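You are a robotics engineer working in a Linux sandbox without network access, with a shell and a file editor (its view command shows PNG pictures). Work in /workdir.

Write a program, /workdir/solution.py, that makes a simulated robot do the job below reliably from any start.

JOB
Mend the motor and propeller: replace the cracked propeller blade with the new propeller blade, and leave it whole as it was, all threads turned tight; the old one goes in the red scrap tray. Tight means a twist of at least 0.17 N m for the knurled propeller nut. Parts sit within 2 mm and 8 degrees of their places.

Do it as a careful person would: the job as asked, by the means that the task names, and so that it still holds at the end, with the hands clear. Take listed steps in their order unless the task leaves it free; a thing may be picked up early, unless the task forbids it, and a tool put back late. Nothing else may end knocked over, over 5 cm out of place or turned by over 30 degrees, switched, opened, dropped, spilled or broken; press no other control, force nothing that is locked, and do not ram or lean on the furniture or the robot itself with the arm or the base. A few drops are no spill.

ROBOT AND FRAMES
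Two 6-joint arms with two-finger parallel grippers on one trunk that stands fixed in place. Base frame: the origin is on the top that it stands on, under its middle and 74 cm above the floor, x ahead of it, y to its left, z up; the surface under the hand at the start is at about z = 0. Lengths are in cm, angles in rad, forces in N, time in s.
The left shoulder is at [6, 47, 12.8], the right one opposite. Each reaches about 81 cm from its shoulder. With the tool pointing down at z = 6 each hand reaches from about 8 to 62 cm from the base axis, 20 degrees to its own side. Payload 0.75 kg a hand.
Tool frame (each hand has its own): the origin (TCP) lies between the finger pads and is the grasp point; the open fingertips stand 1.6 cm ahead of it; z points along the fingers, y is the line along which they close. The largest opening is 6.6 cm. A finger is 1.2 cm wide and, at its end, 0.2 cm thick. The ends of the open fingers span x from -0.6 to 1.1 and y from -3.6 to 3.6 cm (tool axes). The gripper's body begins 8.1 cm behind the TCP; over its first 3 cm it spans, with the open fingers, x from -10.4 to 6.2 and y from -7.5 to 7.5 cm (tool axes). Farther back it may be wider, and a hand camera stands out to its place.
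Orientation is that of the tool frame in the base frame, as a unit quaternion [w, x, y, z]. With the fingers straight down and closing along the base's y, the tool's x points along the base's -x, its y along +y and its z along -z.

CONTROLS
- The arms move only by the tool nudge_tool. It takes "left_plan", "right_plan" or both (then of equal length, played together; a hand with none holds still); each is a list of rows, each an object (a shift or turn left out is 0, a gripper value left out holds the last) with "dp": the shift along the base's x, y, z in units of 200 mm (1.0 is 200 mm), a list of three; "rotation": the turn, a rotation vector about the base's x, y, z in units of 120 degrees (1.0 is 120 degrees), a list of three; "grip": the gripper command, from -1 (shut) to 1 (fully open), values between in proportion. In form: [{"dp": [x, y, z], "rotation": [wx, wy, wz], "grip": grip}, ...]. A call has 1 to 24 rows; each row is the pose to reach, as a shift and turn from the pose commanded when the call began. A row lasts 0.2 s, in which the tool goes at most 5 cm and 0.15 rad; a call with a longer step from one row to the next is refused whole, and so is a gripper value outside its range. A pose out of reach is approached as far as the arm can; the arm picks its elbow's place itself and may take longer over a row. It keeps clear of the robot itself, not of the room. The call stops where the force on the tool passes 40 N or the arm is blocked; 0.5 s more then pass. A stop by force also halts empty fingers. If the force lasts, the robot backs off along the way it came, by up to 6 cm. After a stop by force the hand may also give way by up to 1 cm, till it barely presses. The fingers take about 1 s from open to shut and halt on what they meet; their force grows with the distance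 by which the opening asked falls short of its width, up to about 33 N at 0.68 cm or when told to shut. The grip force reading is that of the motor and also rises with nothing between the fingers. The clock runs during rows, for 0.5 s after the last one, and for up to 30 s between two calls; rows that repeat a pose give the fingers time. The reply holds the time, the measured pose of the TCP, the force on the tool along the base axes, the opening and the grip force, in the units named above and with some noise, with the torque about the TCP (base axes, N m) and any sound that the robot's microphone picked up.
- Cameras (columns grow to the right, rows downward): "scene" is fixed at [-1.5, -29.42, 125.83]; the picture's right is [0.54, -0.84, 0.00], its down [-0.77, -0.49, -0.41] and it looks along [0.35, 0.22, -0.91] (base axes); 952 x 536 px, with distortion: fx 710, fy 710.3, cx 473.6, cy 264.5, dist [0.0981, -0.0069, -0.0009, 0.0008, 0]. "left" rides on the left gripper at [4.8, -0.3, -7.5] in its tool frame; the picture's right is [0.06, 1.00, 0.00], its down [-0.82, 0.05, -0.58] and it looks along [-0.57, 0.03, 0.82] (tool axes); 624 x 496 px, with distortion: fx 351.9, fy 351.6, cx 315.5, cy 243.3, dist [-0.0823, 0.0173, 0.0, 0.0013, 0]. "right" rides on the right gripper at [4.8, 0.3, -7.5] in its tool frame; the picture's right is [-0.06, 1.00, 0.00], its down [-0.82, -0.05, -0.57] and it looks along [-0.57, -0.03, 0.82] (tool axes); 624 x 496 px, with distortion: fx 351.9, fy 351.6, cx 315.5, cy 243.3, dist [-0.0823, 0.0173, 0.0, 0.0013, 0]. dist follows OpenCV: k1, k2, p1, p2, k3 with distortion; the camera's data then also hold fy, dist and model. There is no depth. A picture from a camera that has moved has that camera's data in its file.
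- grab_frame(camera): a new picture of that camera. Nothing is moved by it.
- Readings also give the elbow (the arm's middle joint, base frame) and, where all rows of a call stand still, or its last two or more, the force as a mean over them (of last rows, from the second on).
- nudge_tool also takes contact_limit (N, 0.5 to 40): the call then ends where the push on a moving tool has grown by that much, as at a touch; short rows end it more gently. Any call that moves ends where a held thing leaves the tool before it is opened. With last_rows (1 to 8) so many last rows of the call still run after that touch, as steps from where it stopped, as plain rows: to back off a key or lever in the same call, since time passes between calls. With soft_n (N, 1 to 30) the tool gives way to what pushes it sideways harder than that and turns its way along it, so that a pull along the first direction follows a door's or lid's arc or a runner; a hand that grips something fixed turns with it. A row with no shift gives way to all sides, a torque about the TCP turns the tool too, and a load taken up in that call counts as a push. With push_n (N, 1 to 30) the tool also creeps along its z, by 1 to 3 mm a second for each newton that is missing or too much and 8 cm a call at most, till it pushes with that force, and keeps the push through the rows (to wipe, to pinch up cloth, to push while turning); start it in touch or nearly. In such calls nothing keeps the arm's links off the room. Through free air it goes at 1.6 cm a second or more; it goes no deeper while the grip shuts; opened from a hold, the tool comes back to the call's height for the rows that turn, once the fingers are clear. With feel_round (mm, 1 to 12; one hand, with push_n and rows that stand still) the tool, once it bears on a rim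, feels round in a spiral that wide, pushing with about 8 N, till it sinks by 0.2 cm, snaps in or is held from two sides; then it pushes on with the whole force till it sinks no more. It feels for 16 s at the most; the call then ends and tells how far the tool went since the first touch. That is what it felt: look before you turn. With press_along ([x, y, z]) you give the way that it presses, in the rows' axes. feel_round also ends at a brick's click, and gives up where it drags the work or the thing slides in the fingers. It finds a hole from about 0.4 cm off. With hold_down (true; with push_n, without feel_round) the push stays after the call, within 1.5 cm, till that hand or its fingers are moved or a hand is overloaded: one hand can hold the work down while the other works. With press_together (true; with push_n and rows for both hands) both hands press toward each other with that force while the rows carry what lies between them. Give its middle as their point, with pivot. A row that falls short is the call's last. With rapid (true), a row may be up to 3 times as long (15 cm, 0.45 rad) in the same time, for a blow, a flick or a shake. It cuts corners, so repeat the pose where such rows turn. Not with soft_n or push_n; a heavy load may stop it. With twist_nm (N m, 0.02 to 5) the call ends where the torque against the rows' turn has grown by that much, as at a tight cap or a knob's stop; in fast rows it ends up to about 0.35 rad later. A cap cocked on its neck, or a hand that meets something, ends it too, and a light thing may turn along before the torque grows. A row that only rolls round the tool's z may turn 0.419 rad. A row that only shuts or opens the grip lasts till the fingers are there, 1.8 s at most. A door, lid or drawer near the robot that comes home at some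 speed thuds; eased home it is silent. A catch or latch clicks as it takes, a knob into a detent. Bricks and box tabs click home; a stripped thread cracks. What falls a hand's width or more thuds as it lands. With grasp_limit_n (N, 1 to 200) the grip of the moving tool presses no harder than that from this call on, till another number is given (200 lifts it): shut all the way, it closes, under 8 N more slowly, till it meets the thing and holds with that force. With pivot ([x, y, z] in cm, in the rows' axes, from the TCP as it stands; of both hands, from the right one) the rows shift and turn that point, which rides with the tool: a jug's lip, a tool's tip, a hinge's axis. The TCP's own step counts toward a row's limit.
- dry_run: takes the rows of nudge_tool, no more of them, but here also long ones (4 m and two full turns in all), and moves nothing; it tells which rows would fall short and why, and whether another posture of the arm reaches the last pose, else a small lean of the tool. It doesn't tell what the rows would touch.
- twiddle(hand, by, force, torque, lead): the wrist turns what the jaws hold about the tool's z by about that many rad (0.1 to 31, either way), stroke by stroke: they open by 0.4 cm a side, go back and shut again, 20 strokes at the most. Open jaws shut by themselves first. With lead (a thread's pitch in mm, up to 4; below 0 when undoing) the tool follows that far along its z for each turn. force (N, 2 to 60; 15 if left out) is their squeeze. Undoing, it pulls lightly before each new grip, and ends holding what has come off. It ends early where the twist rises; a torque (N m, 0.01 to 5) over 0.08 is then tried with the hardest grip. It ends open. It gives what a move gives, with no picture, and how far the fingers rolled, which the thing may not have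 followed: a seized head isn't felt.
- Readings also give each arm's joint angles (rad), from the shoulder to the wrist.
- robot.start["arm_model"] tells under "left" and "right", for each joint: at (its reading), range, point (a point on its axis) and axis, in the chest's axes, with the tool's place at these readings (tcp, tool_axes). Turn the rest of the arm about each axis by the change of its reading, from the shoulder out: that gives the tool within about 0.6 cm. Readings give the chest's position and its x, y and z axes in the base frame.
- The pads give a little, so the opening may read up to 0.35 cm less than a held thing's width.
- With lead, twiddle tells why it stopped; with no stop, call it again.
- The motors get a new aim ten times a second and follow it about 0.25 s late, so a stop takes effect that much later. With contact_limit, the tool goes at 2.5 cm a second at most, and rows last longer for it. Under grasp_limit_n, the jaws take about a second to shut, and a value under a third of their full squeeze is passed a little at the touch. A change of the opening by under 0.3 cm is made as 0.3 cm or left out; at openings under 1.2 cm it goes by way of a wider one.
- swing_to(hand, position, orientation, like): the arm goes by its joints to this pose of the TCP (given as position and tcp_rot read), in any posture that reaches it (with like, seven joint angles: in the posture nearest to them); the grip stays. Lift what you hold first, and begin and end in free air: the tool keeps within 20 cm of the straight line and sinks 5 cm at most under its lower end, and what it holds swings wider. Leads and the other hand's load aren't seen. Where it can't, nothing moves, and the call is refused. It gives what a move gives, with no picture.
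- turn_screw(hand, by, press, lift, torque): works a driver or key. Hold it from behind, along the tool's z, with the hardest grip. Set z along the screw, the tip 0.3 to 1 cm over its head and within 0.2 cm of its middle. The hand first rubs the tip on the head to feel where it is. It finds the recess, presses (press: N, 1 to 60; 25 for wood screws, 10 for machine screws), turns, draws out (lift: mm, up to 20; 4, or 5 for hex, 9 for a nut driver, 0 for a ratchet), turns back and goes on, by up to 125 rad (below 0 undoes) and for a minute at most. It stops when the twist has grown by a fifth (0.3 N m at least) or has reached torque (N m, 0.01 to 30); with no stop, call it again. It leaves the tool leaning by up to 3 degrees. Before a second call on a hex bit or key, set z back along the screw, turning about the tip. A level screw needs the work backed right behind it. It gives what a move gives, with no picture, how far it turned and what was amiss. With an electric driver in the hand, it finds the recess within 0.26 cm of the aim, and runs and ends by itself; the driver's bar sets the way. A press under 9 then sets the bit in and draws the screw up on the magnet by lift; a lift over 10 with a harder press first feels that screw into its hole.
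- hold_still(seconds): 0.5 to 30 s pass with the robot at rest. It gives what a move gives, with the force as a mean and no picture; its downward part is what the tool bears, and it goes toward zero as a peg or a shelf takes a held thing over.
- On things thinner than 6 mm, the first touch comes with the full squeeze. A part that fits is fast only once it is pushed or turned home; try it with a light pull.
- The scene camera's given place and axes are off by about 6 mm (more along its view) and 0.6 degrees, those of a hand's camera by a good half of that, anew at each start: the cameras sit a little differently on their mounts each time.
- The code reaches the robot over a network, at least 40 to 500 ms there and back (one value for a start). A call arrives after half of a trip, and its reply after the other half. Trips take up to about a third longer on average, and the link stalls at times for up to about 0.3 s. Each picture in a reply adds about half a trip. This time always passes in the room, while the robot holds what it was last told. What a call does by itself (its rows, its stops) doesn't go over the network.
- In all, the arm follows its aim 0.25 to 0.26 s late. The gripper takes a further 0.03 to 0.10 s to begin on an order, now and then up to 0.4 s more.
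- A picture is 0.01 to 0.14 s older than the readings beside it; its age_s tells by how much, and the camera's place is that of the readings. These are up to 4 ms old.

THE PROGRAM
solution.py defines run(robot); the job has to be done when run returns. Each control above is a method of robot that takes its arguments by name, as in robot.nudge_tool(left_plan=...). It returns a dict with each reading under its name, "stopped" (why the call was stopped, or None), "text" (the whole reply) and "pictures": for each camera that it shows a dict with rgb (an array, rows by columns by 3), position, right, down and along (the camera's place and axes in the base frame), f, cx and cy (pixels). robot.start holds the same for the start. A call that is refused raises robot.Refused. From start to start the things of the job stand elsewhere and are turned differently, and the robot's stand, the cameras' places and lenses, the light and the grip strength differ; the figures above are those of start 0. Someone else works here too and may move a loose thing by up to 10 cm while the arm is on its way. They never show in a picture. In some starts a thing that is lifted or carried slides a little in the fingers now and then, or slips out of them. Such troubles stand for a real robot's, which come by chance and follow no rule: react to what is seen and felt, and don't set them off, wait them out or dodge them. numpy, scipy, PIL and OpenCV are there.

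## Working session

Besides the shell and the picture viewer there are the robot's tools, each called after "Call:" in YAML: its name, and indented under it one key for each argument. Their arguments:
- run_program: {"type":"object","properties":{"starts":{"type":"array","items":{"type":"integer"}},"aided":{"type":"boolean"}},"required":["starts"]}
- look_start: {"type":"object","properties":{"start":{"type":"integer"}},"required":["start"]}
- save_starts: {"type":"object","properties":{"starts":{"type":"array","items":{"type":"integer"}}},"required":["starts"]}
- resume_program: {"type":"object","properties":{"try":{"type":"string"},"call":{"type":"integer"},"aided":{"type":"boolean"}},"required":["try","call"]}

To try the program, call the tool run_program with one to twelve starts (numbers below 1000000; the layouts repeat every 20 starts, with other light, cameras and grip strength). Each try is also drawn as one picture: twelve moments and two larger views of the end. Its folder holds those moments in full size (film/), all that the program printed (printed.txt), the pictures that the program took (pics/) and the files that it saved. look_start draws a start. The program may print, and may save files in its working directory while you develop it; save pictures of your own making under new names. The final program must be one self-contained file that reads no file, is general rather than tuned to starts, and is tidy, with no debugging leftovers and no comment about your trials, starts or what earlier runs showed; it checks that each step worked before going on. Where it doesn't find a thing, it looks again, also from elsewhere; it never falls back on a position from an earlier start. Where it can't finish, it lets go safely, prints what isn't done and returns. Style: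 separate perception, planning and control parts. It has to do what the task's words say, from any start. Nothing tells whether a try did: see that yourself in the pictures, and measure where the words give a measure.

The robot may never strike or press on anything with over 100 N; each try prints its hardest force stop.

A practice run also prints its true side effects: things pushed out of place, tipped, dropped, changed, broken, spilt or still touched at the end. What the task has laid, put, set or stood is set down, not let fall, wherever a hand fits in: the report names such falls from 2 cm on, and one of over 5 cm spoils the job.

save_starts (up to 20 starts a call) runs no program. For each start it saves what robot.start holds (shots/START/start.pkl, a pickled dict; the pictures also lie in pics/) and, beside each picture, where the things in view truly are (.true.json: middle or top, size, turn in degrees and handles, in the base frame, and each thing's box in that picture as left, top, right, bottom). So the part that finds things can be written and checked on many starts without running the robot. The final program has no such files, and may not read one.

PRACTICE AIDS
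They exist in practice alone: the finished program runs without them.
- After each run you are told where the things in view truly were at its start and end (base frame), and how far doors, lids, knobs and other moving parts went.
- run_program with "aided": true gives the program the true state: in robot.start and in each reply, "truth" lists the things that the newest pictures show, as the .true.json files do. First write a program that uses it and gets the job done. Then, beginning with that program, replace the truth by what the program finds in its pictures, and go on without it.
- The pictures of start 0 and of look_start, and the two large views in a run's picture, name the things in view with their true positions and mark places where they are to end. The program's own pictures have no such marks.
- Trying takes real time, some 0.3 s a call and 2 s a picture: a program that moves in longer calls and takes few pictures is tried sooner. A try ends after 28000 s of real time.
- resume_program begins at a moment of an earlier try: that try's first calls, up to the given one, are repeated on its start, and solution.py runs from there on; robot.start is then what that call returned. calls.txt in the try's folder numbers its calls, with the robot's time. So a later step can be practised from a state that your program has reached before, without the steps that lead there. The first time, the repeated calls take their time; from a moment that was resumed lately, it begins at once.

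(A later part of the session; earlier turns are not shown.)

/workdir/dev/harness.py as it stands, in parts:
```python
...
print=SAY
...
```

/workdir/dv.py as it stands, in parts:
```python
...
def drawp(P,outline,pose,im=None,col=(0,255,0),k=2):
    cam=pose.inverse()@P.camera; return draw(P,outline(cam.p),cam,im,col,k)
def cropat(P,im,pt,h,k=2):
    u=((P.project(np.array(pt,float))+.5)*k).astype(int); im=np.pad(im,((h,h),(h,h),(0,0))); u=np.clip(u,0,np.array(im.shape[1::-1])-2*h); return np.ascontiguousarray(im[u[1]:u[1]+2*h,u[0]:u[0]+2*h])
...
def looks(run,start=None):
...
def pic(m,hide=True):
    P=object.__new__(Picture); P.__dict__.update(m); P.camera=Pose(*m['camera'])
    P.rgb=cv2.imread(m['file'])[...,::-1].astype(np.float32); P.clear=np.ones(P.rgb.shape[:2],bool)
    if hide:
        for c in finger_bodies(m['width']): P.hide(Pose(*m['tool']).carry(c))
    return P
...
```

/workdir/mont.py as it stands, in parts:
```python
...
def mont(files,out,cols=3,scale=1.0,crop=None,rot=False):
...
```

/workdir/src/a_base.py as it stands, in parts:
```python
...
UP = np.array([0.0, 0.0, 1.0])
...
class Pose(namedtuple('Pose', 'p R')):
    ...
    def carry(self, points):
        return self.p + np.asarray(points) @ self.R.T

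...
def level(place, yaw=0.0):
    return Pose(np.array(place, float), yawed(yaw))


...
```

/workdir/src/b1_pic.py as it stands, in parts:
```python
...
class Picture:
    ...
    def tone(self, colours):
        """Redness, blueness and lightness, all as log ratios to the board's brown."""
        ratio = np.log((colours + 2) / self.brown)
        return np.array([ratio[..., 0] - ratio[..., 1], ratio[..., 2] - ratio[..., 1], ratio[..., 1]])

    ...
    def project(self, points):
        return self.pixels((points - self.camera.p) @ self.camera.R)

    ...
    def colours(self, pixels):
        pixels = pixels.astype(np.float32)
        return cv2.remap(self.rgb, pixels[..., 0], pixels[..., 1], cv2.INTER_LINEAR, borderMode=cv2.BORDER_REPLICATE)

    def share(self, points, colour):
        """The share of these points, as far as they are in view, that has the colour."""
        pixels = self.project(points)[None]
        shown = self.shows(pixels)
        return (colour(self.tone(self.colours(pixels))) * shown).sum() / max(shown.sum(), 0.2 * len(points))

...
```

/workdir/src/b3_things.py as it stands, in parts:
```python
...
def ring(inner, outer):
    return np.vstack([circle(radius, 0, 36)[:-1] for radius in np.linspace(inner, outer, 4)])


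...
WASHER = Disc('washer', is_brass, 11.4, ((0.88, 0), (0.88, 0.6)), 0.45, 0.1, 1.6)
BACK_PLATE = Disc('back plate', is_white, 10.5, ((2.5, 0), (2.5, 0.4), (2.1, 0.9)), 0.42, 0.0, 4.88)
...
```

```bash
cd /workdir && cat src/b1_pic.py src/d_bench.py
```

```text
# ---------------------------------------------------------------------------
# Perception: pictures, colours and edges
# ---------------------------------------------------------------------------
class Picture:
    """A picture with its lens and the camera's pose."""

    def __init__(self, shot):
        self.rgb = shot['rgb'].astype(np.float32)
        self.focal = np.array([shot['f'], shot.get('fy', shot['f'])])
        self.centre = np.array([shot['cx'], shot['cy']])
        self.dist = np.array(shot.get('dist', np.zeros(5)), float)
        axes = Rotation.from_matrix(np.array([shot['right'], shot['down'], shot['along']]).T).as_matrix()
        self.camera = Pose(np.array(shot['position'], float), axes)
        self.clear = np.ones(self.rgb.shape[:2], bool)
        self.brown = np.array([120.0, 92.0, 69.0])

    def balance(self, known):
        """Finds the board's brown; where the camera has shown it before, only its brightness is taken anew."""
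        if known is not None:
            self.brown = known
        smooth = cv2.GaussianBlur(self.rgb, (0, 0), 0.8)
        red, blue, light = self.tone(smooth)
        if known is None:
            board = (np.hypot(red, blue) < 0.2) & (abs(light) < 0.4)
        else:
            top = np.stack(np.meshgrid(np.arange(BOARD[0] + 1, BOARD[1]), np.arange(1 - BOARD[2], BOARD[2]), [BOARD_TOP]), -1)
            board = (np.hypot(red, blue) < 0.07) & (abs(light) < 0.5) & self.covered(top.reshape(-1, 3))
        if board.sum() > 2000:
            self.brown = np.median(smooth[board] + 2, 0) if known is None else known * np.exp(np.median(light[board]))

    def tone(self, colours):
        """Redness, blueness and lightness, all as log ratios to the board's brown."""
        ratio = np.log((colours + 2) / self.brown)
        return np.array([ratio[..., 0] - ratio[..., 1], ratio[..., 2] - ratio[..., 1], ratio[..., 1]])

    def pixels(self, seen):
        """Pixels of points that are given in the camera's axes."""
        depth = np.maximum(seen[..., 2], 1e-3)
        x, y = seen[..., 0] / depth, seen[..., 1] / depth
        k1, k2, p1, p2, k3 = self.dist
        r2 = np.minimum(x * x + y * y, 2.0)
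        gain = 1 + r2 * (k1 + r2 * (k2 + r2 * k3))
        return np.stack([x * gain + 2 * p1 * x * y + p2 * (r2 + 2 * x * x),
                         y * gain + 2 * p2 * x * y + p1 * (r2 + 2 * y * y)], -1) * self.focal + self.centre

    def project(self, points):
        return self.pixels((points - self.camera.p) @ self.camera.R)

    def covered(self, points):
        """The pixels that the convex body with these corners takes up."""
        seen, mask = self.camera.inverse().carry(points), np.zeros(self.clear.shape, np.uint8)
        pixels = np.round(self.pixels(seen[seen[:, 2] > 1])).astype(np.int32)
        return cv2.fillConvexPoly(mask, cv2.convexHull(pixels), 1) > 0 if len(pixels) else mask > 0

    def hide(self, points):
        self.clear = self.clear & ~self.covered(points)

    def shows(self, pixels, margin=2):
        size = np.array(self.rgb.shape[1::-1]) - 1
        column, row = np.moveaxis(np.clip(pixels + 0.5, 0, size).astype(int), -1, 0)
        return np.all((pixels > margin) & (pixels < size - margin), -1) & self.clear[row, column]

    def colours(self, pixels):
        pixels = pixels.astype(np.float32)
        return cv2.remap(self.rgb, pixels[..., 0], pixels[..., 1], cv2.INTER_LINEAR, borderMode=cv2.BORDER_REPLICATE)

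    def share(self, points, colour):
        """The share of these points, as far as they are in view, that has the colour."""
        pixels = self.project(points)[None]
        shown = self.shows(pixels)
        return (colour(self.tone(self.colours(pixels))) * shown).sum() / max(shown.sum(), 0.2 * len(points))

    def plan_view(self, middle, half, cell):
        """A level square round `middle` as the picture shows it: its points, their tones and which are in view."""
        steps = np.arange(-half, half + cell / 2, cell)
        points = middle + np.stack(np.meshgrid(steps, steps, [0.0]), -1)[:, :, 0]
        pixels = self.project(points)
        return points, self.tone(self.colours(pixels)), self.shows(pixels)

    def seek(self, pixels, normals, reach, test):
        """Along each outward normal, the distance to the edge that `test` likes best, and how much it does."""
        steps = np.arange(-np.ceil(reach) - 4, np.ceil(reach) + 5)
        line = pixels[:, None] + normals[:, None] * steps[:, None]
        beside = normals[:, None, ::-1] * [1, -1]
        profile = sum(self.colours(line + k * beside) for k in (-1, 0, 1)) / 3
        sums, at = np.cumsum(np.pad(profile, ((0, 0), (1, 0), (0, 0))), 1), np.arange(4, len(steps) - 4)
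        inner, outer = (sums[:, at] - sums[:, at - 3]) / 3, (sums[:, at + 4] - sums[:, at + 1]) / 3
        liking = test(self.tone(inner), self.tone(outer)) * self.shows(line[:, at], 4)
        contrast = np.linalg.norm(np.log((inner + 10) / (outer + 10)), axis=2)
        best = np.argmax(liking * contrast ** 0.5 * (1 - 0.3 * (steps[at] / (reach + 1)) ** 2), 1)
        offset = steps[at][best]
        for _ in range(2):
            near = self.colours(pixels[:, None] + normals[:, None] * (offset[:, None] + np.arange(-3.5, 3.6, 0.5))[..., None])
            inner, outer = near[:, :3].mean(1), near[:, -3:].mean(1)
            share = ((near[:, 3:-3].mean(1) - outer) * (inner - outer)).sum(1) / (((inner - outer) ** 2).sum(1) + 1e-3)
            offset = offset + np.clip((share - 0.5) * 4.5, -1.5, 1.5)
        return offset, liking[np.arange(len(pixels)), best]


def is_board(tone):
    return ramp(np.hypot(tone[0], tone[1]), 0.22, 0.14) * ramp(tone[2], -0.9, -0.65) * ramp(tone[2], 0.6, 0.45)


def is_blue(tone):
    return ramp(tone[1] - tone[0], 0.5, 0.75)


def is_grey(tone):
    return ramp(tone[1] - tone[0], 0.1, 0.22) * ramp(tone[1] - tone[0], 0.8, 0.6)


def is_black(tone):
    """A blade's dark grey, which loses its hue in deep shade."""
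    return np.maximum(is_grey(tone), ramp(tone[2], -0.8, -1.1) * ramp(tone[1] - tone[0], -0.1, 0.05))


def is_white(tone):
    return is_grey(tone) * ramp(tone[2], -0.1, 0.25)


def is_steel(tone):
    return np.maximum(is_grey(tone), ramp(tone[2], 0.3, 0.6) * ramp(np.hypot(tone[0], tone[1]), 0.5, 0.4))


def is_orange(tone):
    return ramp(tone[0], 0.25, 0.45) * ramp(tone[0] + tone[1], 0.6, 0.4)


def is_red(tone):
    return ramp(tone[0], 0.25, 0.4) * ramp(tone[0] + tone[1], 0.35, 0.55)


def is_floor(tone):
    """Board, table or tray, in shade or in glare."""
    brown = ramp(np.hypot(tone[0], tone[1]), 0.22, 0.14) * ramp(tone[2], -1.5, -1.2)
    glaring = ramp(np.hypot(tone[0] + 0.15, tone[1]), 0.22, 0.14) * ramp(tone[2], 0.3, 0.45)
    return np.maximum.reduce([brown, glaring, is_red(tone)])


def is_brass(tone):
    return ramp(tone[1], -0.2, -0.4) * ramp(tone[0], 0.4, 0.25)


def is_yellow(tone):
    """A blade's tip: in plain light, dull in the shade or washed out by glare."""
    plain = ramp(tone[1], -0.15, -0.4) * ramp(tone[2], 0.0, 0.25)
    shaded = ramp(tone[1], -0.7, -1.0) * ramp(tone[2], -0.7, -0.4)
    glaring = ramp(tone[0] + tone[1], -0.18, -0.3) * ramp(tone[2], 0.3, 0.45)
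    return np.maximum(np.maximum(plain, shaded) * ramp(tone[0], 0.25, 0.1), glaring)


def edge_of(colour):
    return lambda inner, outer: colour(inner) * (1 - colour(outer))


def any_edge(inner, outer):
    return ramp(np.linalg.norm(inner - outer, axis=0), 0.04, 0.2)


def darker_edge(inner, outer):
    return ramp(outer[2] - inner[2], 0.05, 0.3)


def lighter_edge(inner, outer):
    return darker_edge(outer, inner)


def red_edge(inner, outer):
    return is_red(inner) * ramp(inner[0] + inner[2] - outer[0] - outer[2], 0.2, 0.6)


def board_edge(inner, outer):
    return is_board(inner) * ramp(outer[2] - inner[2], 0.15, 0.28) * ramp(np.hypot(*(outer - inner)[:2]), 0.2, 0.13)


def stand_edge(inner, outer):
    return is_blue(inner) * is_board(outer)


def finger_edge(inner, outer):
    return ramp(inner[2], -0.35, -0.6) * ramp(outer[2] - inner[2], 0.25, 0.5)


def along(corners, spacing, spare=0.0):
    """Points and directions along a line of corners that runs anticlockwise as the camera sees it."""
    corners = np.asarray(corners, float)
    sides = np.diff(corners, axis=0)
    ends = np.r_[0, np.cumsum(np.linalg.norm(sides, axis=1))]
    at = np.arange(spacing / 2, ends[-1], spacing)
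    side = np.searchsorted(ends, at, 'right') - 1
    keep = (at - ends[side] >= spare) & (ends[side + 1] - at >= spare)
    return (corners[side] + unit(sides)[side] * (at - ends[side])[:, None])[keep], unit(sides)[side][keep]


def oblong(length, width, z, x=0.0):
    return np.array([[x + i * length / 2, j * width / 2, z] for i, j in ((-1, -1), (1, -1), (1, 1), (-1, 1), (-1, -1))])


def circle(radius, z, count=48):
    angles = np.linspace(0, 2 * np.pi, count + 1)
    return np.c_[radius * np.cos(angles), radius * np.sin(angles), np.full(count + 1, z)]


def silhouette(profile, eye, spacing):
    """The outline of a convex turned body, given as (radius, z) pairs, as it looks from `eye`."""
    cloud = np.vstack([circle(radius, z, 72)[:-1] for radius, z in profile])
    ahead = unit(cloud.mean(0) - eye)
    right = unit(np.cross(ahead, [0.6, 0.8, 0.01]) if abs(ahead[2]) > 0.7 else np.cross(ahead, UP))
    flat = (cloud - eye) @ np.array([right, np.cross(right, ahead)]).T / ((cloud - eye) @ ahead)[:, None]
    hull = cv2.convexHull(flat.astype(np.float32), returnPoints=False)[:, 0]
    return along(cloud[np.r_[hull, hull[0]]], spacing)


def fit_outline(picture, outline, camera, unknowns, reaches):
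    """Lays a model's outline on the picture's edges.

    camera(x) is the camera's pose in the model's frame, with x in standard deviations from what is
    expected; outline(eye) lists the edges as (points, directions, test).
    Returns x, its covariance and, for each edge, the share of its points in view that agree with the picture.
    """
    x, spread = np.zeros(unknowns), np.eye(unknowns)
    for reach in reaches:
        eye, axes = camera(x)
        found, counts = [], []
        for index, (points, directions, test) in enumerate(outline(eye)):
            seen = (points - eye) @ axes
            pixels = picture.pixels(seen)
            normals = unit(picture.pixels(seen + 1e-3 * directions @ axes) - pixels)[:, ::-1] * [-1, 1]
            use = (seen[:, 2] > 2) & picture.shows(pixels, 4 - reach / 2)
            counts.append(use.sum())
            if use.any():
                offset, liking = picture.seek(pixels[use], normals[use], reach, test)
                edge = pixels[use] + normals[use] * offset[:, None]
                found.append(np.c_[points[use], edge, normals[use], np.full(len(edge), index)][liking > 0.3])
        found = np.vstack(found + [np.zeros((0, 8))])
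        if len(found) < 8:
            return np.zeros(unknowns), np.eye(unknowns), np.zeros(len(counts))

        def misfit(x):
            eye, axes = camera(x)
            return ((picture.pixels((found[:, :3] - eye) @ axes) - found[:, 3:5]) * found[:, 5:7]).sum(1)

        scale = reach / 6
        for _ in range(5):
            error = misfit(x)
            slope = np.array([misfit(x + 1e-3 * step) - error for step in np.eye(unknowns)]).T / 1e-3
            weight = 1 / (1 + (error / scale) ** 2) / (2 * scale) ** 2
            spread = np.linalg.inv(slope.T @ (weight[:, None] * slope) + np.eye(unknowns))
            x = x - spread @ (slope.T @ (weight * error) + x)
    agreeing = np.bincount(found[abs(misfit(x)) < 1.0, 7].astype(int), minlength=len(counts))
    return x, spread, agreeing / np.maximum(counts, 1)


# ---------------------------------------------------------------------------
# Control: finding, fetching and setting down things
# ---------------------------------------------------------------------------
def holds(hand, thing):
    """Whether the shut fingers have this thing between them."""
    return thing.narrowest < hand.width < thing.width + 0.18


class Bench:
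    """Both hands at the board."""

    def __init__(self, robot):
        self.left, self.right = Hand(robot, 'left'), Hand(robot, 'right')
        self.left.other, self.right.other = self.right, self.left
        self.layout = Layout()

    def get_bearings(self):
        """Each hand finds its camera's seat and the motor, from where it stands or from round about."""
        for hand in (self.left, self.right):
            hand.anchor()
            start = hand.pose
            for shift in ([0, 0, 0], [-6, 0, 4], [0, np.sign(start.p[1]) * 8, 4], [6, 0, 4], [-12, 0, 8]):
                if any(shift):
                    hand.move(start.shifted(shift))
                if hand.find_bearings():
                    break
            else:
                raise Unfinished('the motor is nowhere to be seen')

    def travel(self, hand, goal, width=None):
        """Takes the hand to a pose, over all that stands in the way."""
        goal = hand.within_reach(goal)
        if np.linalg.norm((goal.p - hand.pose.p)[:2]) > 1.5 or np.linalg.norm(turn_of(goal.R @ hand.pose.R.T)) > 15 * DEG:
            start, end = self.layout.route(hand, goal)
            if start.p[2] > hand.pose.p[2] + 0.3:
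                hand.move(start)
            hand.swing(end, width=width)
            if end.p[2] < goal.p[2] + 0.3:
                return
        hand.move(goal, width=width)

    def withdraw(self, hand):
        """Takes a hand out of the other one's way."""
        rest = ([4.0, 33, 21], -90 * DEG) if hand is self.left else ([-8.0, -22, 21], 30 * DEG)
        if np.linalg.norm(hand.pose.p - rest[0]) > 3:
            self.travel(hand, Pose(np.array(rest[0]), tool_facing(rest[1])), width=OPEN)

    def look_past(self, hand):
        """A picture in which the motor and what the hand carries are hidden."""
        picture = hand.look()
        for corners in rig_bodies(self.layout.blades, self.layout.motor_top):
            picture.hide(corners)
        if hand.thing:
            picture.hide(hand.pose.carry(hand.load))
        return picture

    def see(self, hand, thing, guess, half):
        """A lying thing's pose within ±half of `guess` from where the hand is, or None."""
        picture = self.look_past(hand)
        if isinstance(thing, Blade):    # the other blade, or a row of small parts, would pass for it
            for other in self.layout.places.keys() - {thing, TRAY}:
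                picture.hide(self.layout.places[other].carry(other.body * [1.1, 1.3, 1]))
        pose = find_lying(picture, thing, guess, half, self.layout.floor_under)
        if pose is not None:
            self.layout.note(thing, pose)
        return pose

    def search(self, hand, thing, guess, views=14):
        """Looks over the board for a thing, first round the point `guess`; returns whether it was found."""
        self.layout.places.pop(thing, None)
        for place, station in islice(self.layout.stations(hand, guess), views):
            self.travel(hand, station, width=None if hand.thing else OPEN)
            if self.see(hand, thing, level(place), 20) is not None:
                return True
        return False

    def find(self, hand, thing, guess):
        if not self.search(hand, thing, guess):
            raise Unfinished(f'the {thing.name} is nowhere to be seen')

    def close_in(self, hand, thing, grasps):
        """Brings the open fingers right over a lying thing; returns its pose and the tool's pose for it.

        grasps lists sets of arguments for thing.grasp, the best first.
        """
        for _ in range(7):
            known, choice = self.layout.places[thing], self.layout.grasp_for(hand, thing, grasps)
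            self.travel(hand, thing.grasp(known, *choice).shifted((thing.height + 2.0) * UP), width=thing.opening)
            pose = self.see(hand, thing, known, 3)
            if pose is None:
                self.find(hand, thing, known.carry([thing.middle, 0, 0]))
            elif np.linalg.norm(pose.p - known.p) < 0.8 and abs(wrapped(pose.yaw - known.yaw)) < 8 * DEG:
                hand.settle(thing.grasp(pose, *choice).shifted((thing.height + 0.3) * UP), across=0.2, upright=0.4)
                pose = self.see(hand, thing, pose, 1)
                if pose is not None:
                    return pose, thing.grasp(pose, *choice)
        raise Unfinished(f'the {thing.name} is not where it seemed to be')

    def pick(self, hand, thing, grasps):
        """Lifts a lying thing."""
        for _ in range(4):
            pose, tool = self.close_in(hand, thing, grasps)
            error = self.feel_floor(hand, thing, pose, tool)
            hand.settle(tool.shifted(error), across=0.12, upright=0.1)
            held = hand.pose.inverse() @ pose.shifted(error)
            hand.grip(0)
            if holds(hand, thing):
                del self.layout.places[thing]
                hand.thing, hand.held = thing, Pose(held.p * [1, 0, 1], held.R)
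                hand.move(hand.pose.shifted(2.5 * UP), step=1.5)
                return
            hand.grip(thing.opening)
            hand.rise(thing.height + 2.0)
        raise Unfinished(f'the fingers cannot get hold of the {thing.name}')

    def drag_free(self, hand):
        """Pinches a blade's foil lightly, with the fingertips on the floor, and slides it out into the open."""
        grasps = [(0, 0.8, dip * DEG, turned) for turned in (0, np.pi) for dip in (96, 106, 86, 116)]
        pose, tool = self.close_in(hand, BLADE_END, grasps)
        shift = hand.rig.R @ self.layout.way_out(hand, tool)
        self.feel_floor(hand, BLADE_END, pose, tool)
        hand.grip(BLADE_END.width)
        hand.play(between(hand.aim, hand.aim.shifted(shift + 0.3 * UP), 0.4, 0.1))
        hand.grip(BLADE_END.opening)
        hand.rise(5)

    @staticmethod
    def feel_floor(hand, thing, pose, tool):
        """Lowers the open fingers on both sides of a thing just seen till they touch; returns how far off it was seen."""
        floor, sight = pose.p[2] - thing.origin, pose.p - (hand.pose @ hand.mount).p
        clearance = lambda tool: tool.carry(FINGER[1:3])[:, 2].min() - floor
        hand.settle(tool.shifted((0.55 - clearance(tool)) * UP), across=0.2, upright=0.3)
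        hand.ease(tool.p - 1.2 * UP, 0.3)
        return sight / sight[2] * np.clip(clearance(hand.pose), -0.6, 0.6)

    def set_down(self, hand, tool):
        """Carries a thing to where the tool has this pose, lowers it till it rests and lets go."""
        thing = hand.thing
        self.travel(hand, tool.shifted(2.5 * UP))
        hand.look()
        hand.settle(tool.shifted(0.8 * UP), across=0.3, upright=0.3)
        if hand.ease(tool.p - 1.5 * UP, 0.6) or hand.pose.p[2] > tool.p[2] + 1.2:
            raise Mishap(f'the {thing.name} finds no footing')
        self.layout.note(thing, hand.carried)
        hand.grip(thing.opening)
        hand.rise(thing.height + 2.0)
```

```bash
cd /workdir && cat > an50.py <<'E'
exec(open('dv.py').read())
A=looks('074',166)
ims=[]
for n in (137,213,217):
    P=pic(A[n]); print(n,P.brown, [k for k in A[n]])
    e=level([0,0,WASHER.seat]); 
    pts=e.carry(ring(WASHER.bore+.15,WASHER.radius-.15)+WASHER.face*UP)
    print(P.share(pts,is_brass), np.percentile(P.tone(P.colours(P.project(pts)[None]))[:,0],[10,50,90],axis=1).T)
    im=drawp(P,WASHER.outline,e,k=5); im=drawp(P,BACK_PLATE.outline,level([0,0,BACK_PLATE.seat]),im,k=5)
    ims.append(cropat(P,im,[0,0,12],350,5))
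mont(ims,'tmp/m.png',3)
E
python3 an50.py; sed -n 300,600p src/e_job.py
```

```text
137 [119.5   94.59  70.65] ['focal', 'centre', 'dist', 'brown', 'agreeing', 'camera', 'tool', 'width', 'truth', 'n', 'k', 'side', 'creep', 'jump', 'held', 'thing', 'dir', 'file']
0.0 [[-0.22 -0.21 -0.18]
 [ 0.16  0.23  0.26]
 [-0.55  0.26  0.47]]
213 [117.92  93.33  69.72] ['focal', 'centre', 'dist', 'brown', 'agreeing', 'camera', 'tool', 'width', 'truth', 'n', 'k', 'side', 'creep', 'jump', 'held', 'thing', 'dir', 'file']
0.5987483660380045 [[-0.21  0.01  0.1 ]
 [-1.12 -0.63  0.26]
 [-0.25  0.28  0.46]]
217 [124.48  98.52  73.6 ] ['focal', 'centre', 'dist', 'brown', 'agreeing', 'camera', 'tool', 'width', 'truth', 'n', 'k', 'side', 'creep', 'jump', 'held', 'thing', 'dir', 'file']
0.5921211242675781 [[-0.17  0.05  0.09]
 [-1.08 -0.69  0.15]
 [-0.33 -0.18  0.11]]
            hand.rise(part.height + 2.0)
            raise Mishap(f'the fingers have missed the {part.name}')

    def park(self, part, held):
        """Draws a clasped part off the shaft and sets it on the board."""
        hand = self.right
        hand.thing, hand.held = part, held
        hand.move(hand.pose.shifted((SHAFT_TOP + 1.5 - hand.carried.p[2]) * UP), step=0.6)
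        self.layout.motor_top = SHAFT_TOP + 0.1
        self.put_aside(hand)

    @property
    def nut_foot(self):
        return NUT.seat + THREAD_LEAD * np.clip(THREAD_TURN - self.nut_turn, 0, THREAD_TURN)

    def find_nut(self, yaw):
        """Finds the nut on the shaft and turns the open hand over it to this yaw."""
        hand, nut = self.right, self.expect_on_motor(NUT, self.nut_foot)
        self.shaft, self.nut_higher = at_height(nut.p, SHAFT_TOP), nut.p[2] - self.nut_foot
        hand.settle(NUT.grasp(level(at_height(self.shaft, 14.2)), self.WORK_YAW), across=0.2, upright=0.3)
        hand.roll(self.WORK_YAW - yaw)

    def clasp_nut(self, yaw, **options):
        nut = level(at_height(self.shaft, self.nut_foot + self.nut_higher))
        self.right.settle(NUT.grasp(nut, yaw, **options), across=0.12, upright=0.18)
        self.clasp(NUT)

    def park_nut(self):
        self.park(NUT, NUT.grasp(level(np.zeros(3)), 0).inverse())

    def unscrew(self):
        if NUT in self.layout.places:
            return
        hand, start = self.right, self.WORK_YAW - STROKE / 2
        self.find_nut(start)
        for _ in range(14):
            self.clasp_nut(start)
            hand.roll(-STROKE)
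            self.nut_turn -= STROKE
            if self.nut_turn < 3 and self.comes_away(hand):
                return self.park_nut()
            hand.grip(3.8)
            hand.roll(STROKE)
        raise Unfinished('the nut does not come off')

    @staticmethod
    def comes_away(hand):
        """Pulls lightly at what the hand holds; gives way again if that is fast."""
        aim, height = hand.aim, hand.pose.p[2]
        for pull in (0.9, 1.3, 1.7, 2.1):
            hand.play([aim.shifted(pull * UP)] * 2)
            if hand.force[2] < -11:
                break
            if hand.pose.p[2] - height > 0.9:
                return True
        hand.play([aim])
        return False

    # -- changing the blade ---------------------------------------------------
    def find_hub(self, picture):
        guess = self.hub or level(at_height(self.shaft, HUB_TOP), self.layout.slot)
        hub = fit_pose(picture, hub_outline, locate(picture, hub_outline, guess, 0.3, 10 * DEG), (0.2, 0.2, 0.03, 0.1, 0.1, 5))[0]
        self.hub, self.layout.slot = level(at_height(hub.p, HUB_TOP), hub.yaw), hub.yaw

    def on_pin(self, up, out=0.0):
        """The pose of a blade over the pin of the slot."""
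        return self.hub @ level([PIN + out, 0, up])

    def scrap_blade(self):
        hand, places = self.right, self.layout.places
        scrapped = lambda: self.layout.in_tray(places[OLD_BLADE].carry(OLD_BLADE.body))
        if OLD_BLADE not in places:
            self.draw_blade()
        elif not scrapped():
            self.pick(hand, OLD_BLADE, self.ROOT_GRASPS)
        if hand.thing:
            self.lay_in_tray()
        if self.see(hand, OLD_BLADE, places[OLD_BLADE], 3) is None:
            self.retrieve(hand, OLD_BLADE, places[OLD_BLADE].p)
        if OLD_BLADE in places and not scrapped():
            raise Mishap('the cracked blade does not lie in the tray')

    def lay_in_tray(self):
        hand = self.right
        for _ in range(4):
            tool = self.layout.scrapping(hand)
            self.travel(hand, tool.shifted(7 * UP))
            if TRAY.is_at(self.look_past(hand), self.layout.places[TRAY]):
                return self.set_down(hand, tool)
            self.find(hand, TRAY, self.layout.places[TRAY].p)
        raise Unfinished('the scrap tray is not where it seemed to be')

    def draw_blade(self):
        """Lifts the cracked blade off its pin by its neck; the hand leans with the twist, or the foil would roll over."""
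        hand = self.right

        def at_neck(back):
            R = tool_facing(0, 100 * DEG)
            return self.hub @ Pose(np.array([2.25, 0, -0.36]), Blade.TWIST) @ Pose((back - 0.85) * UP - R @ CORNER, R)
        self.hub = level(at_height(self.shaft, HUB_TOP), self.layout.slot)
        self.travel(hand, at_neck(5.3), width=2.6)
        self.find_hub(hand.look())
        hand.settle(at_neck(2.4), across=0.2, upright=0.3)
        self.find_hub(hand.look())
        hand.settle(at_neck(0), across=0.09, upright=0.15)
        hand.grip(0)
        if not 0.9 < hand.width < 1.7:
            hand.grip(2.6)
            hand.move(at_neck(3))
            raise Mishap('the fingers have missed the cracked blade')
        drooping = self.on_pin(0.05) @ Pose(np.zeros(3), turn([0, 4 * DEG, 0]))
        hand.thing, hand.held, self.layout.gap = OLD_BLADE, hand.pose.inverse() @ drooping, True
        for up in (0.05, 0.5, 1.2):
            hand.settle(self.on_pin(up) @ hand.held.inverse(), step=0.3, tries=3)
            hand.look()
        hand.move(hand.pose.shifted(4.5 * UP))
        hand.held = hand.held @ Pose(np.zeros(3), Blade.TWIST)

    def fetch_blade(self):
        """The right hand lifts the new blade, which is laid ready again if it has been moved to an awkward place."""
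        try:
            self.pick(self.right, NEW_BLADE, [self.FITTING_GRASP])
        except NoRoom:
            self.let_go()
            self.bring_blade()
            self.pick(self.right, NEW_BLADE, [self.FITTING_GRASP])

    def fit_blade(self):
        hand = self.right
        if NEW_BLADE in self.layout.places:
            self.fetch_blade()
            self.lay_on_pin()
        self.layout.gap = False
        over_pin = lambda up: pinching(self.on_pin(up).p, tool_facing(self.hub.yaw, 102 * DEG))
        self.travel(hand, over_pin(2.5))
        hand.grip(0)
        hand.settle(over_pin(1.1), across=0.12, upright=0.2)
        hand.ease(over_pin(-0.05).p, 0.12, 5)
        seated = hand.pinch[2] < HUB_TOP + 0.45
        hand.rise(4)
        hand.grip(NEW_BLADE.opening)
        if not (seated and NEW_BLADE.is_at(hand.look(), self.on_pin(0))):
            raise Unfinished('the new blade does not sit in its slot')

    def lay_on_pin(self):
        hand = self.right
        aim = lambda *place: self.on_pin(*place) @ hand.held.inverse()
        self.travel(hand, aim(4.5, 2.5))
        self.find_hub(hand.look())
        for out in PROBES:
            hand.settle(aim(1.6, 1.3), across=0.2, upright=0.3)
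            picture = hand.look()
            self.find_hub(picture)
            blade = locate(picture, Blade.root_outline, hand.carried, 0.3)
            hand.held = hand.pose.inverse() @ fit_pose(picture, NEW_BLADE.outline, blade, (0.2, 0.2, 0.05, 1, 3, 2))[0]
            hand.settle(aim(1.4, out), across=0.12, upright=0.2)
            if hand.ease(aim(0.52, out).p, 0.08) or hand.carried.p[2] < HUB_TOP + 0.62:
                hand.grip(1.6)
                return hand.rise(1.5)
            hand.move(aim(1.6, out), step=0.4, learn=False)
        raise Mishap('the new blade does not go onto its pin')

    # -- building up ----------------------------------------------------------
    def fetch(self, part):
        yaw, dip = self.facing(part)
        self.pick(self.right, part, [(yaw + turned, dip) for turned in sorted(np.arange(-180, 180, 15) * DEG, key=abs)])

    def upright(self, foot, yaw, ahead=0.0):
        """The right hand's pose, facing this way, that holds its part upright over the shaft with its foot at this height."""
        tool = self.right.held.inverse()
        return level(at_height(self.shaft + ahead * heading(yaw), foot), yaw - bearing(-tool.R[:, 0])) @ tool

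    def check_held(self, picture):
        """Corrects the pose of the part in the right hand from a picture."""
        hand, outline = self.right, self.right.thing.outline
        pose = fit_pose(picture, outline, locate(picture, outline, hand.carried, 0.3), (0.2, 0.2, 0.05, 1, 1, 0.01))[0]
        hand.held = hand.pose.inverse() @ pose

    def find_shaft(self, picture):
        shaft = locate(picture, shaft_outline, level(self.shaft), 0.35)
        shaft, agreeing = fit_pose(picture, shaft_outline, shaft, (0.2, 0.2, 0.01, 0.1, 0.1, 0.01))
        if agreeing[0] > 0.5:
            self.shaft = at_height(shaft.p, SHAFT_TOP)

    def thread(self, part, yaw):
        """Fetches a part and brings its bore onto the shaft's end."""
        hand, aside = self.right, part.radius + 0.7
        self.fetch(part)
        self.travel(hand, self.upright(SHAFT_TOP + 1.7, yaw, aside))
        for ahead in PROBES:
            hand.settle(self.upright(SHAFT_TOP + 0.8, yaw, aside), across=0.25, upright=0.3)
            picture = hand.look()
            self.find_shaft(picture)
            self.check_held(picture)
            hand.settle(self.upright(SHAFT_TOP + 0.7, yaw, ahead), across=0.12, upright=0.2)
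            hand.ease(self.upright(SHAFT_TOP - 0.5, yaw, ahead).p, 0.08)
            if hand.carried.p[2] < SHAFT_TOP - (0.1 if part is NUT else 0.3):
                return
            hand.move(self.upright(SHAFT_TOP + 0.9, yaw, ahead), step=0.4, learn=False)
        raise Mishap(f'the {part.name} does not go onto the shaft')

    def put_on(self, part):
        hand = self.right
        if part in self.layout.places:
            self.thread(part, self.layout.slot)
            for _ in range(3):
                hand.ease(hand.pose.p + (part.seat - 0.4 - hand.carried.p[2]) * UP, 0.2)
                if hand.carried.p[2] < part.seat + 0.7:
                    break
            hand.grip(part.opening)
            hand.rise(SHAFT_TOP + 1.5 - hand.pinch[2])
        if self.expect_on_motor(part, part.seat).p[2] > part.seat + 0.3:
            raise Unfinished(f'the {part.name} does not go down onto its seat')

    def screw_on(self):
        hand, start = self.right, self.WORK_YAW + STROKE / 2
        if NUT in self.layout.places:
            self.thread(NUT, start)
            self.nut_turn = 0.0
            self.run_on()
        self.find_nut(start)
        for _ in range(14):
            self.clasp_nut(start)
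            if not self.run_on():
                break
            hand.roll(-STROKE)
        self.tighten()
        if self.nut_turn < THREAD_TURN - 8:
            self.unscrew()
            raise Mishap('the nut has bound short of its seat')

    def run_on(self):
        """Turns the held nut on by a stroke and lets go of it; returns False if it has begun to bind."""
        hand, first = self.right, self.right.q[5]
        free = hand.roll(STROKE, twist_nm=0.1)
        if free and self.nut_turn < 3 and self.comes_away(hand):
            self.park_nut()
            raise Mishap('the nut has not caught the thread')
        self.nut_turn += hand.q[5] - first
        hand.grip(3.8)
        if not free:
            self.press(self.pressing)
        return free

    def tighten(self):
        """Gives the nut its last turn in small steps, with the middle of the pads on it."""
        hand = self.right
        self.find_nut(self.WORK_YAW)
        self.clasp_nut(self.WORK_YAW, inset=PINCH[0])
        for _ in range(12):
            hand.roll(0.1)
            self.nut_turn += 0.1
            tight = hand.moment[2] > TIGHT
            if tight or hand.width < NUT.width - 0.12:
                break
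        hand.grip(3.8)
        hand.rise(3)
        if not tight:
            raise Mishap('the nut is not tight yet')

    def press_spinner(self):
        hand = self.right
        if SPINNER in self.layout.places:
            self.fetch(SPINNER)
        else:
            pose = self.expect_on_motor(SPINNER, SPINNER.seat)
            hand.settle(SPINNER.grasp(pose, self.WORK_YAW))
            self.clasp(SPINNER)
            hand.thing, hand.held = SPINNER, hand.pose.inverse() @ pose
        yaw = self.WORK_YAW + wrapped(self.layout.slot - self.hub.yaw)
        aim = lambda foot, ahead=0.0: self.upright(foot, yaw, ahead)
        for ahead in PROBES:
            self.travel(hand, aim(SHAFT_TOP + 2))
            self.check_held(hand.look())
            hand.settle(aim(SPINNER.seat + 1.3, ahead), across=0.12, upright=0.2)
            hand.ease(aim(SPINNER.seat - 0.5, ahead).p, 0.1)
            if hand.carried.p[2] < SPINNER.seat + 0.45:
                if not hand.heard:
                    hand.ease(aim(SPINNER.seat - 0.5, ahead).p, 0.4, 32)
                if hand.heard:
                    break
            hand.bear_down(0)
        else:
            raise Mishap('the spinner does not snap on')
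        self.layout.motor_top = SPINNER.seat + SPINNER.height
        hand.bear_down(0)
        hand.grip(OPEN)
        hand.rise(6.5)
        self.expect_on_motor(SPINNER, SPINNER.seat)
```

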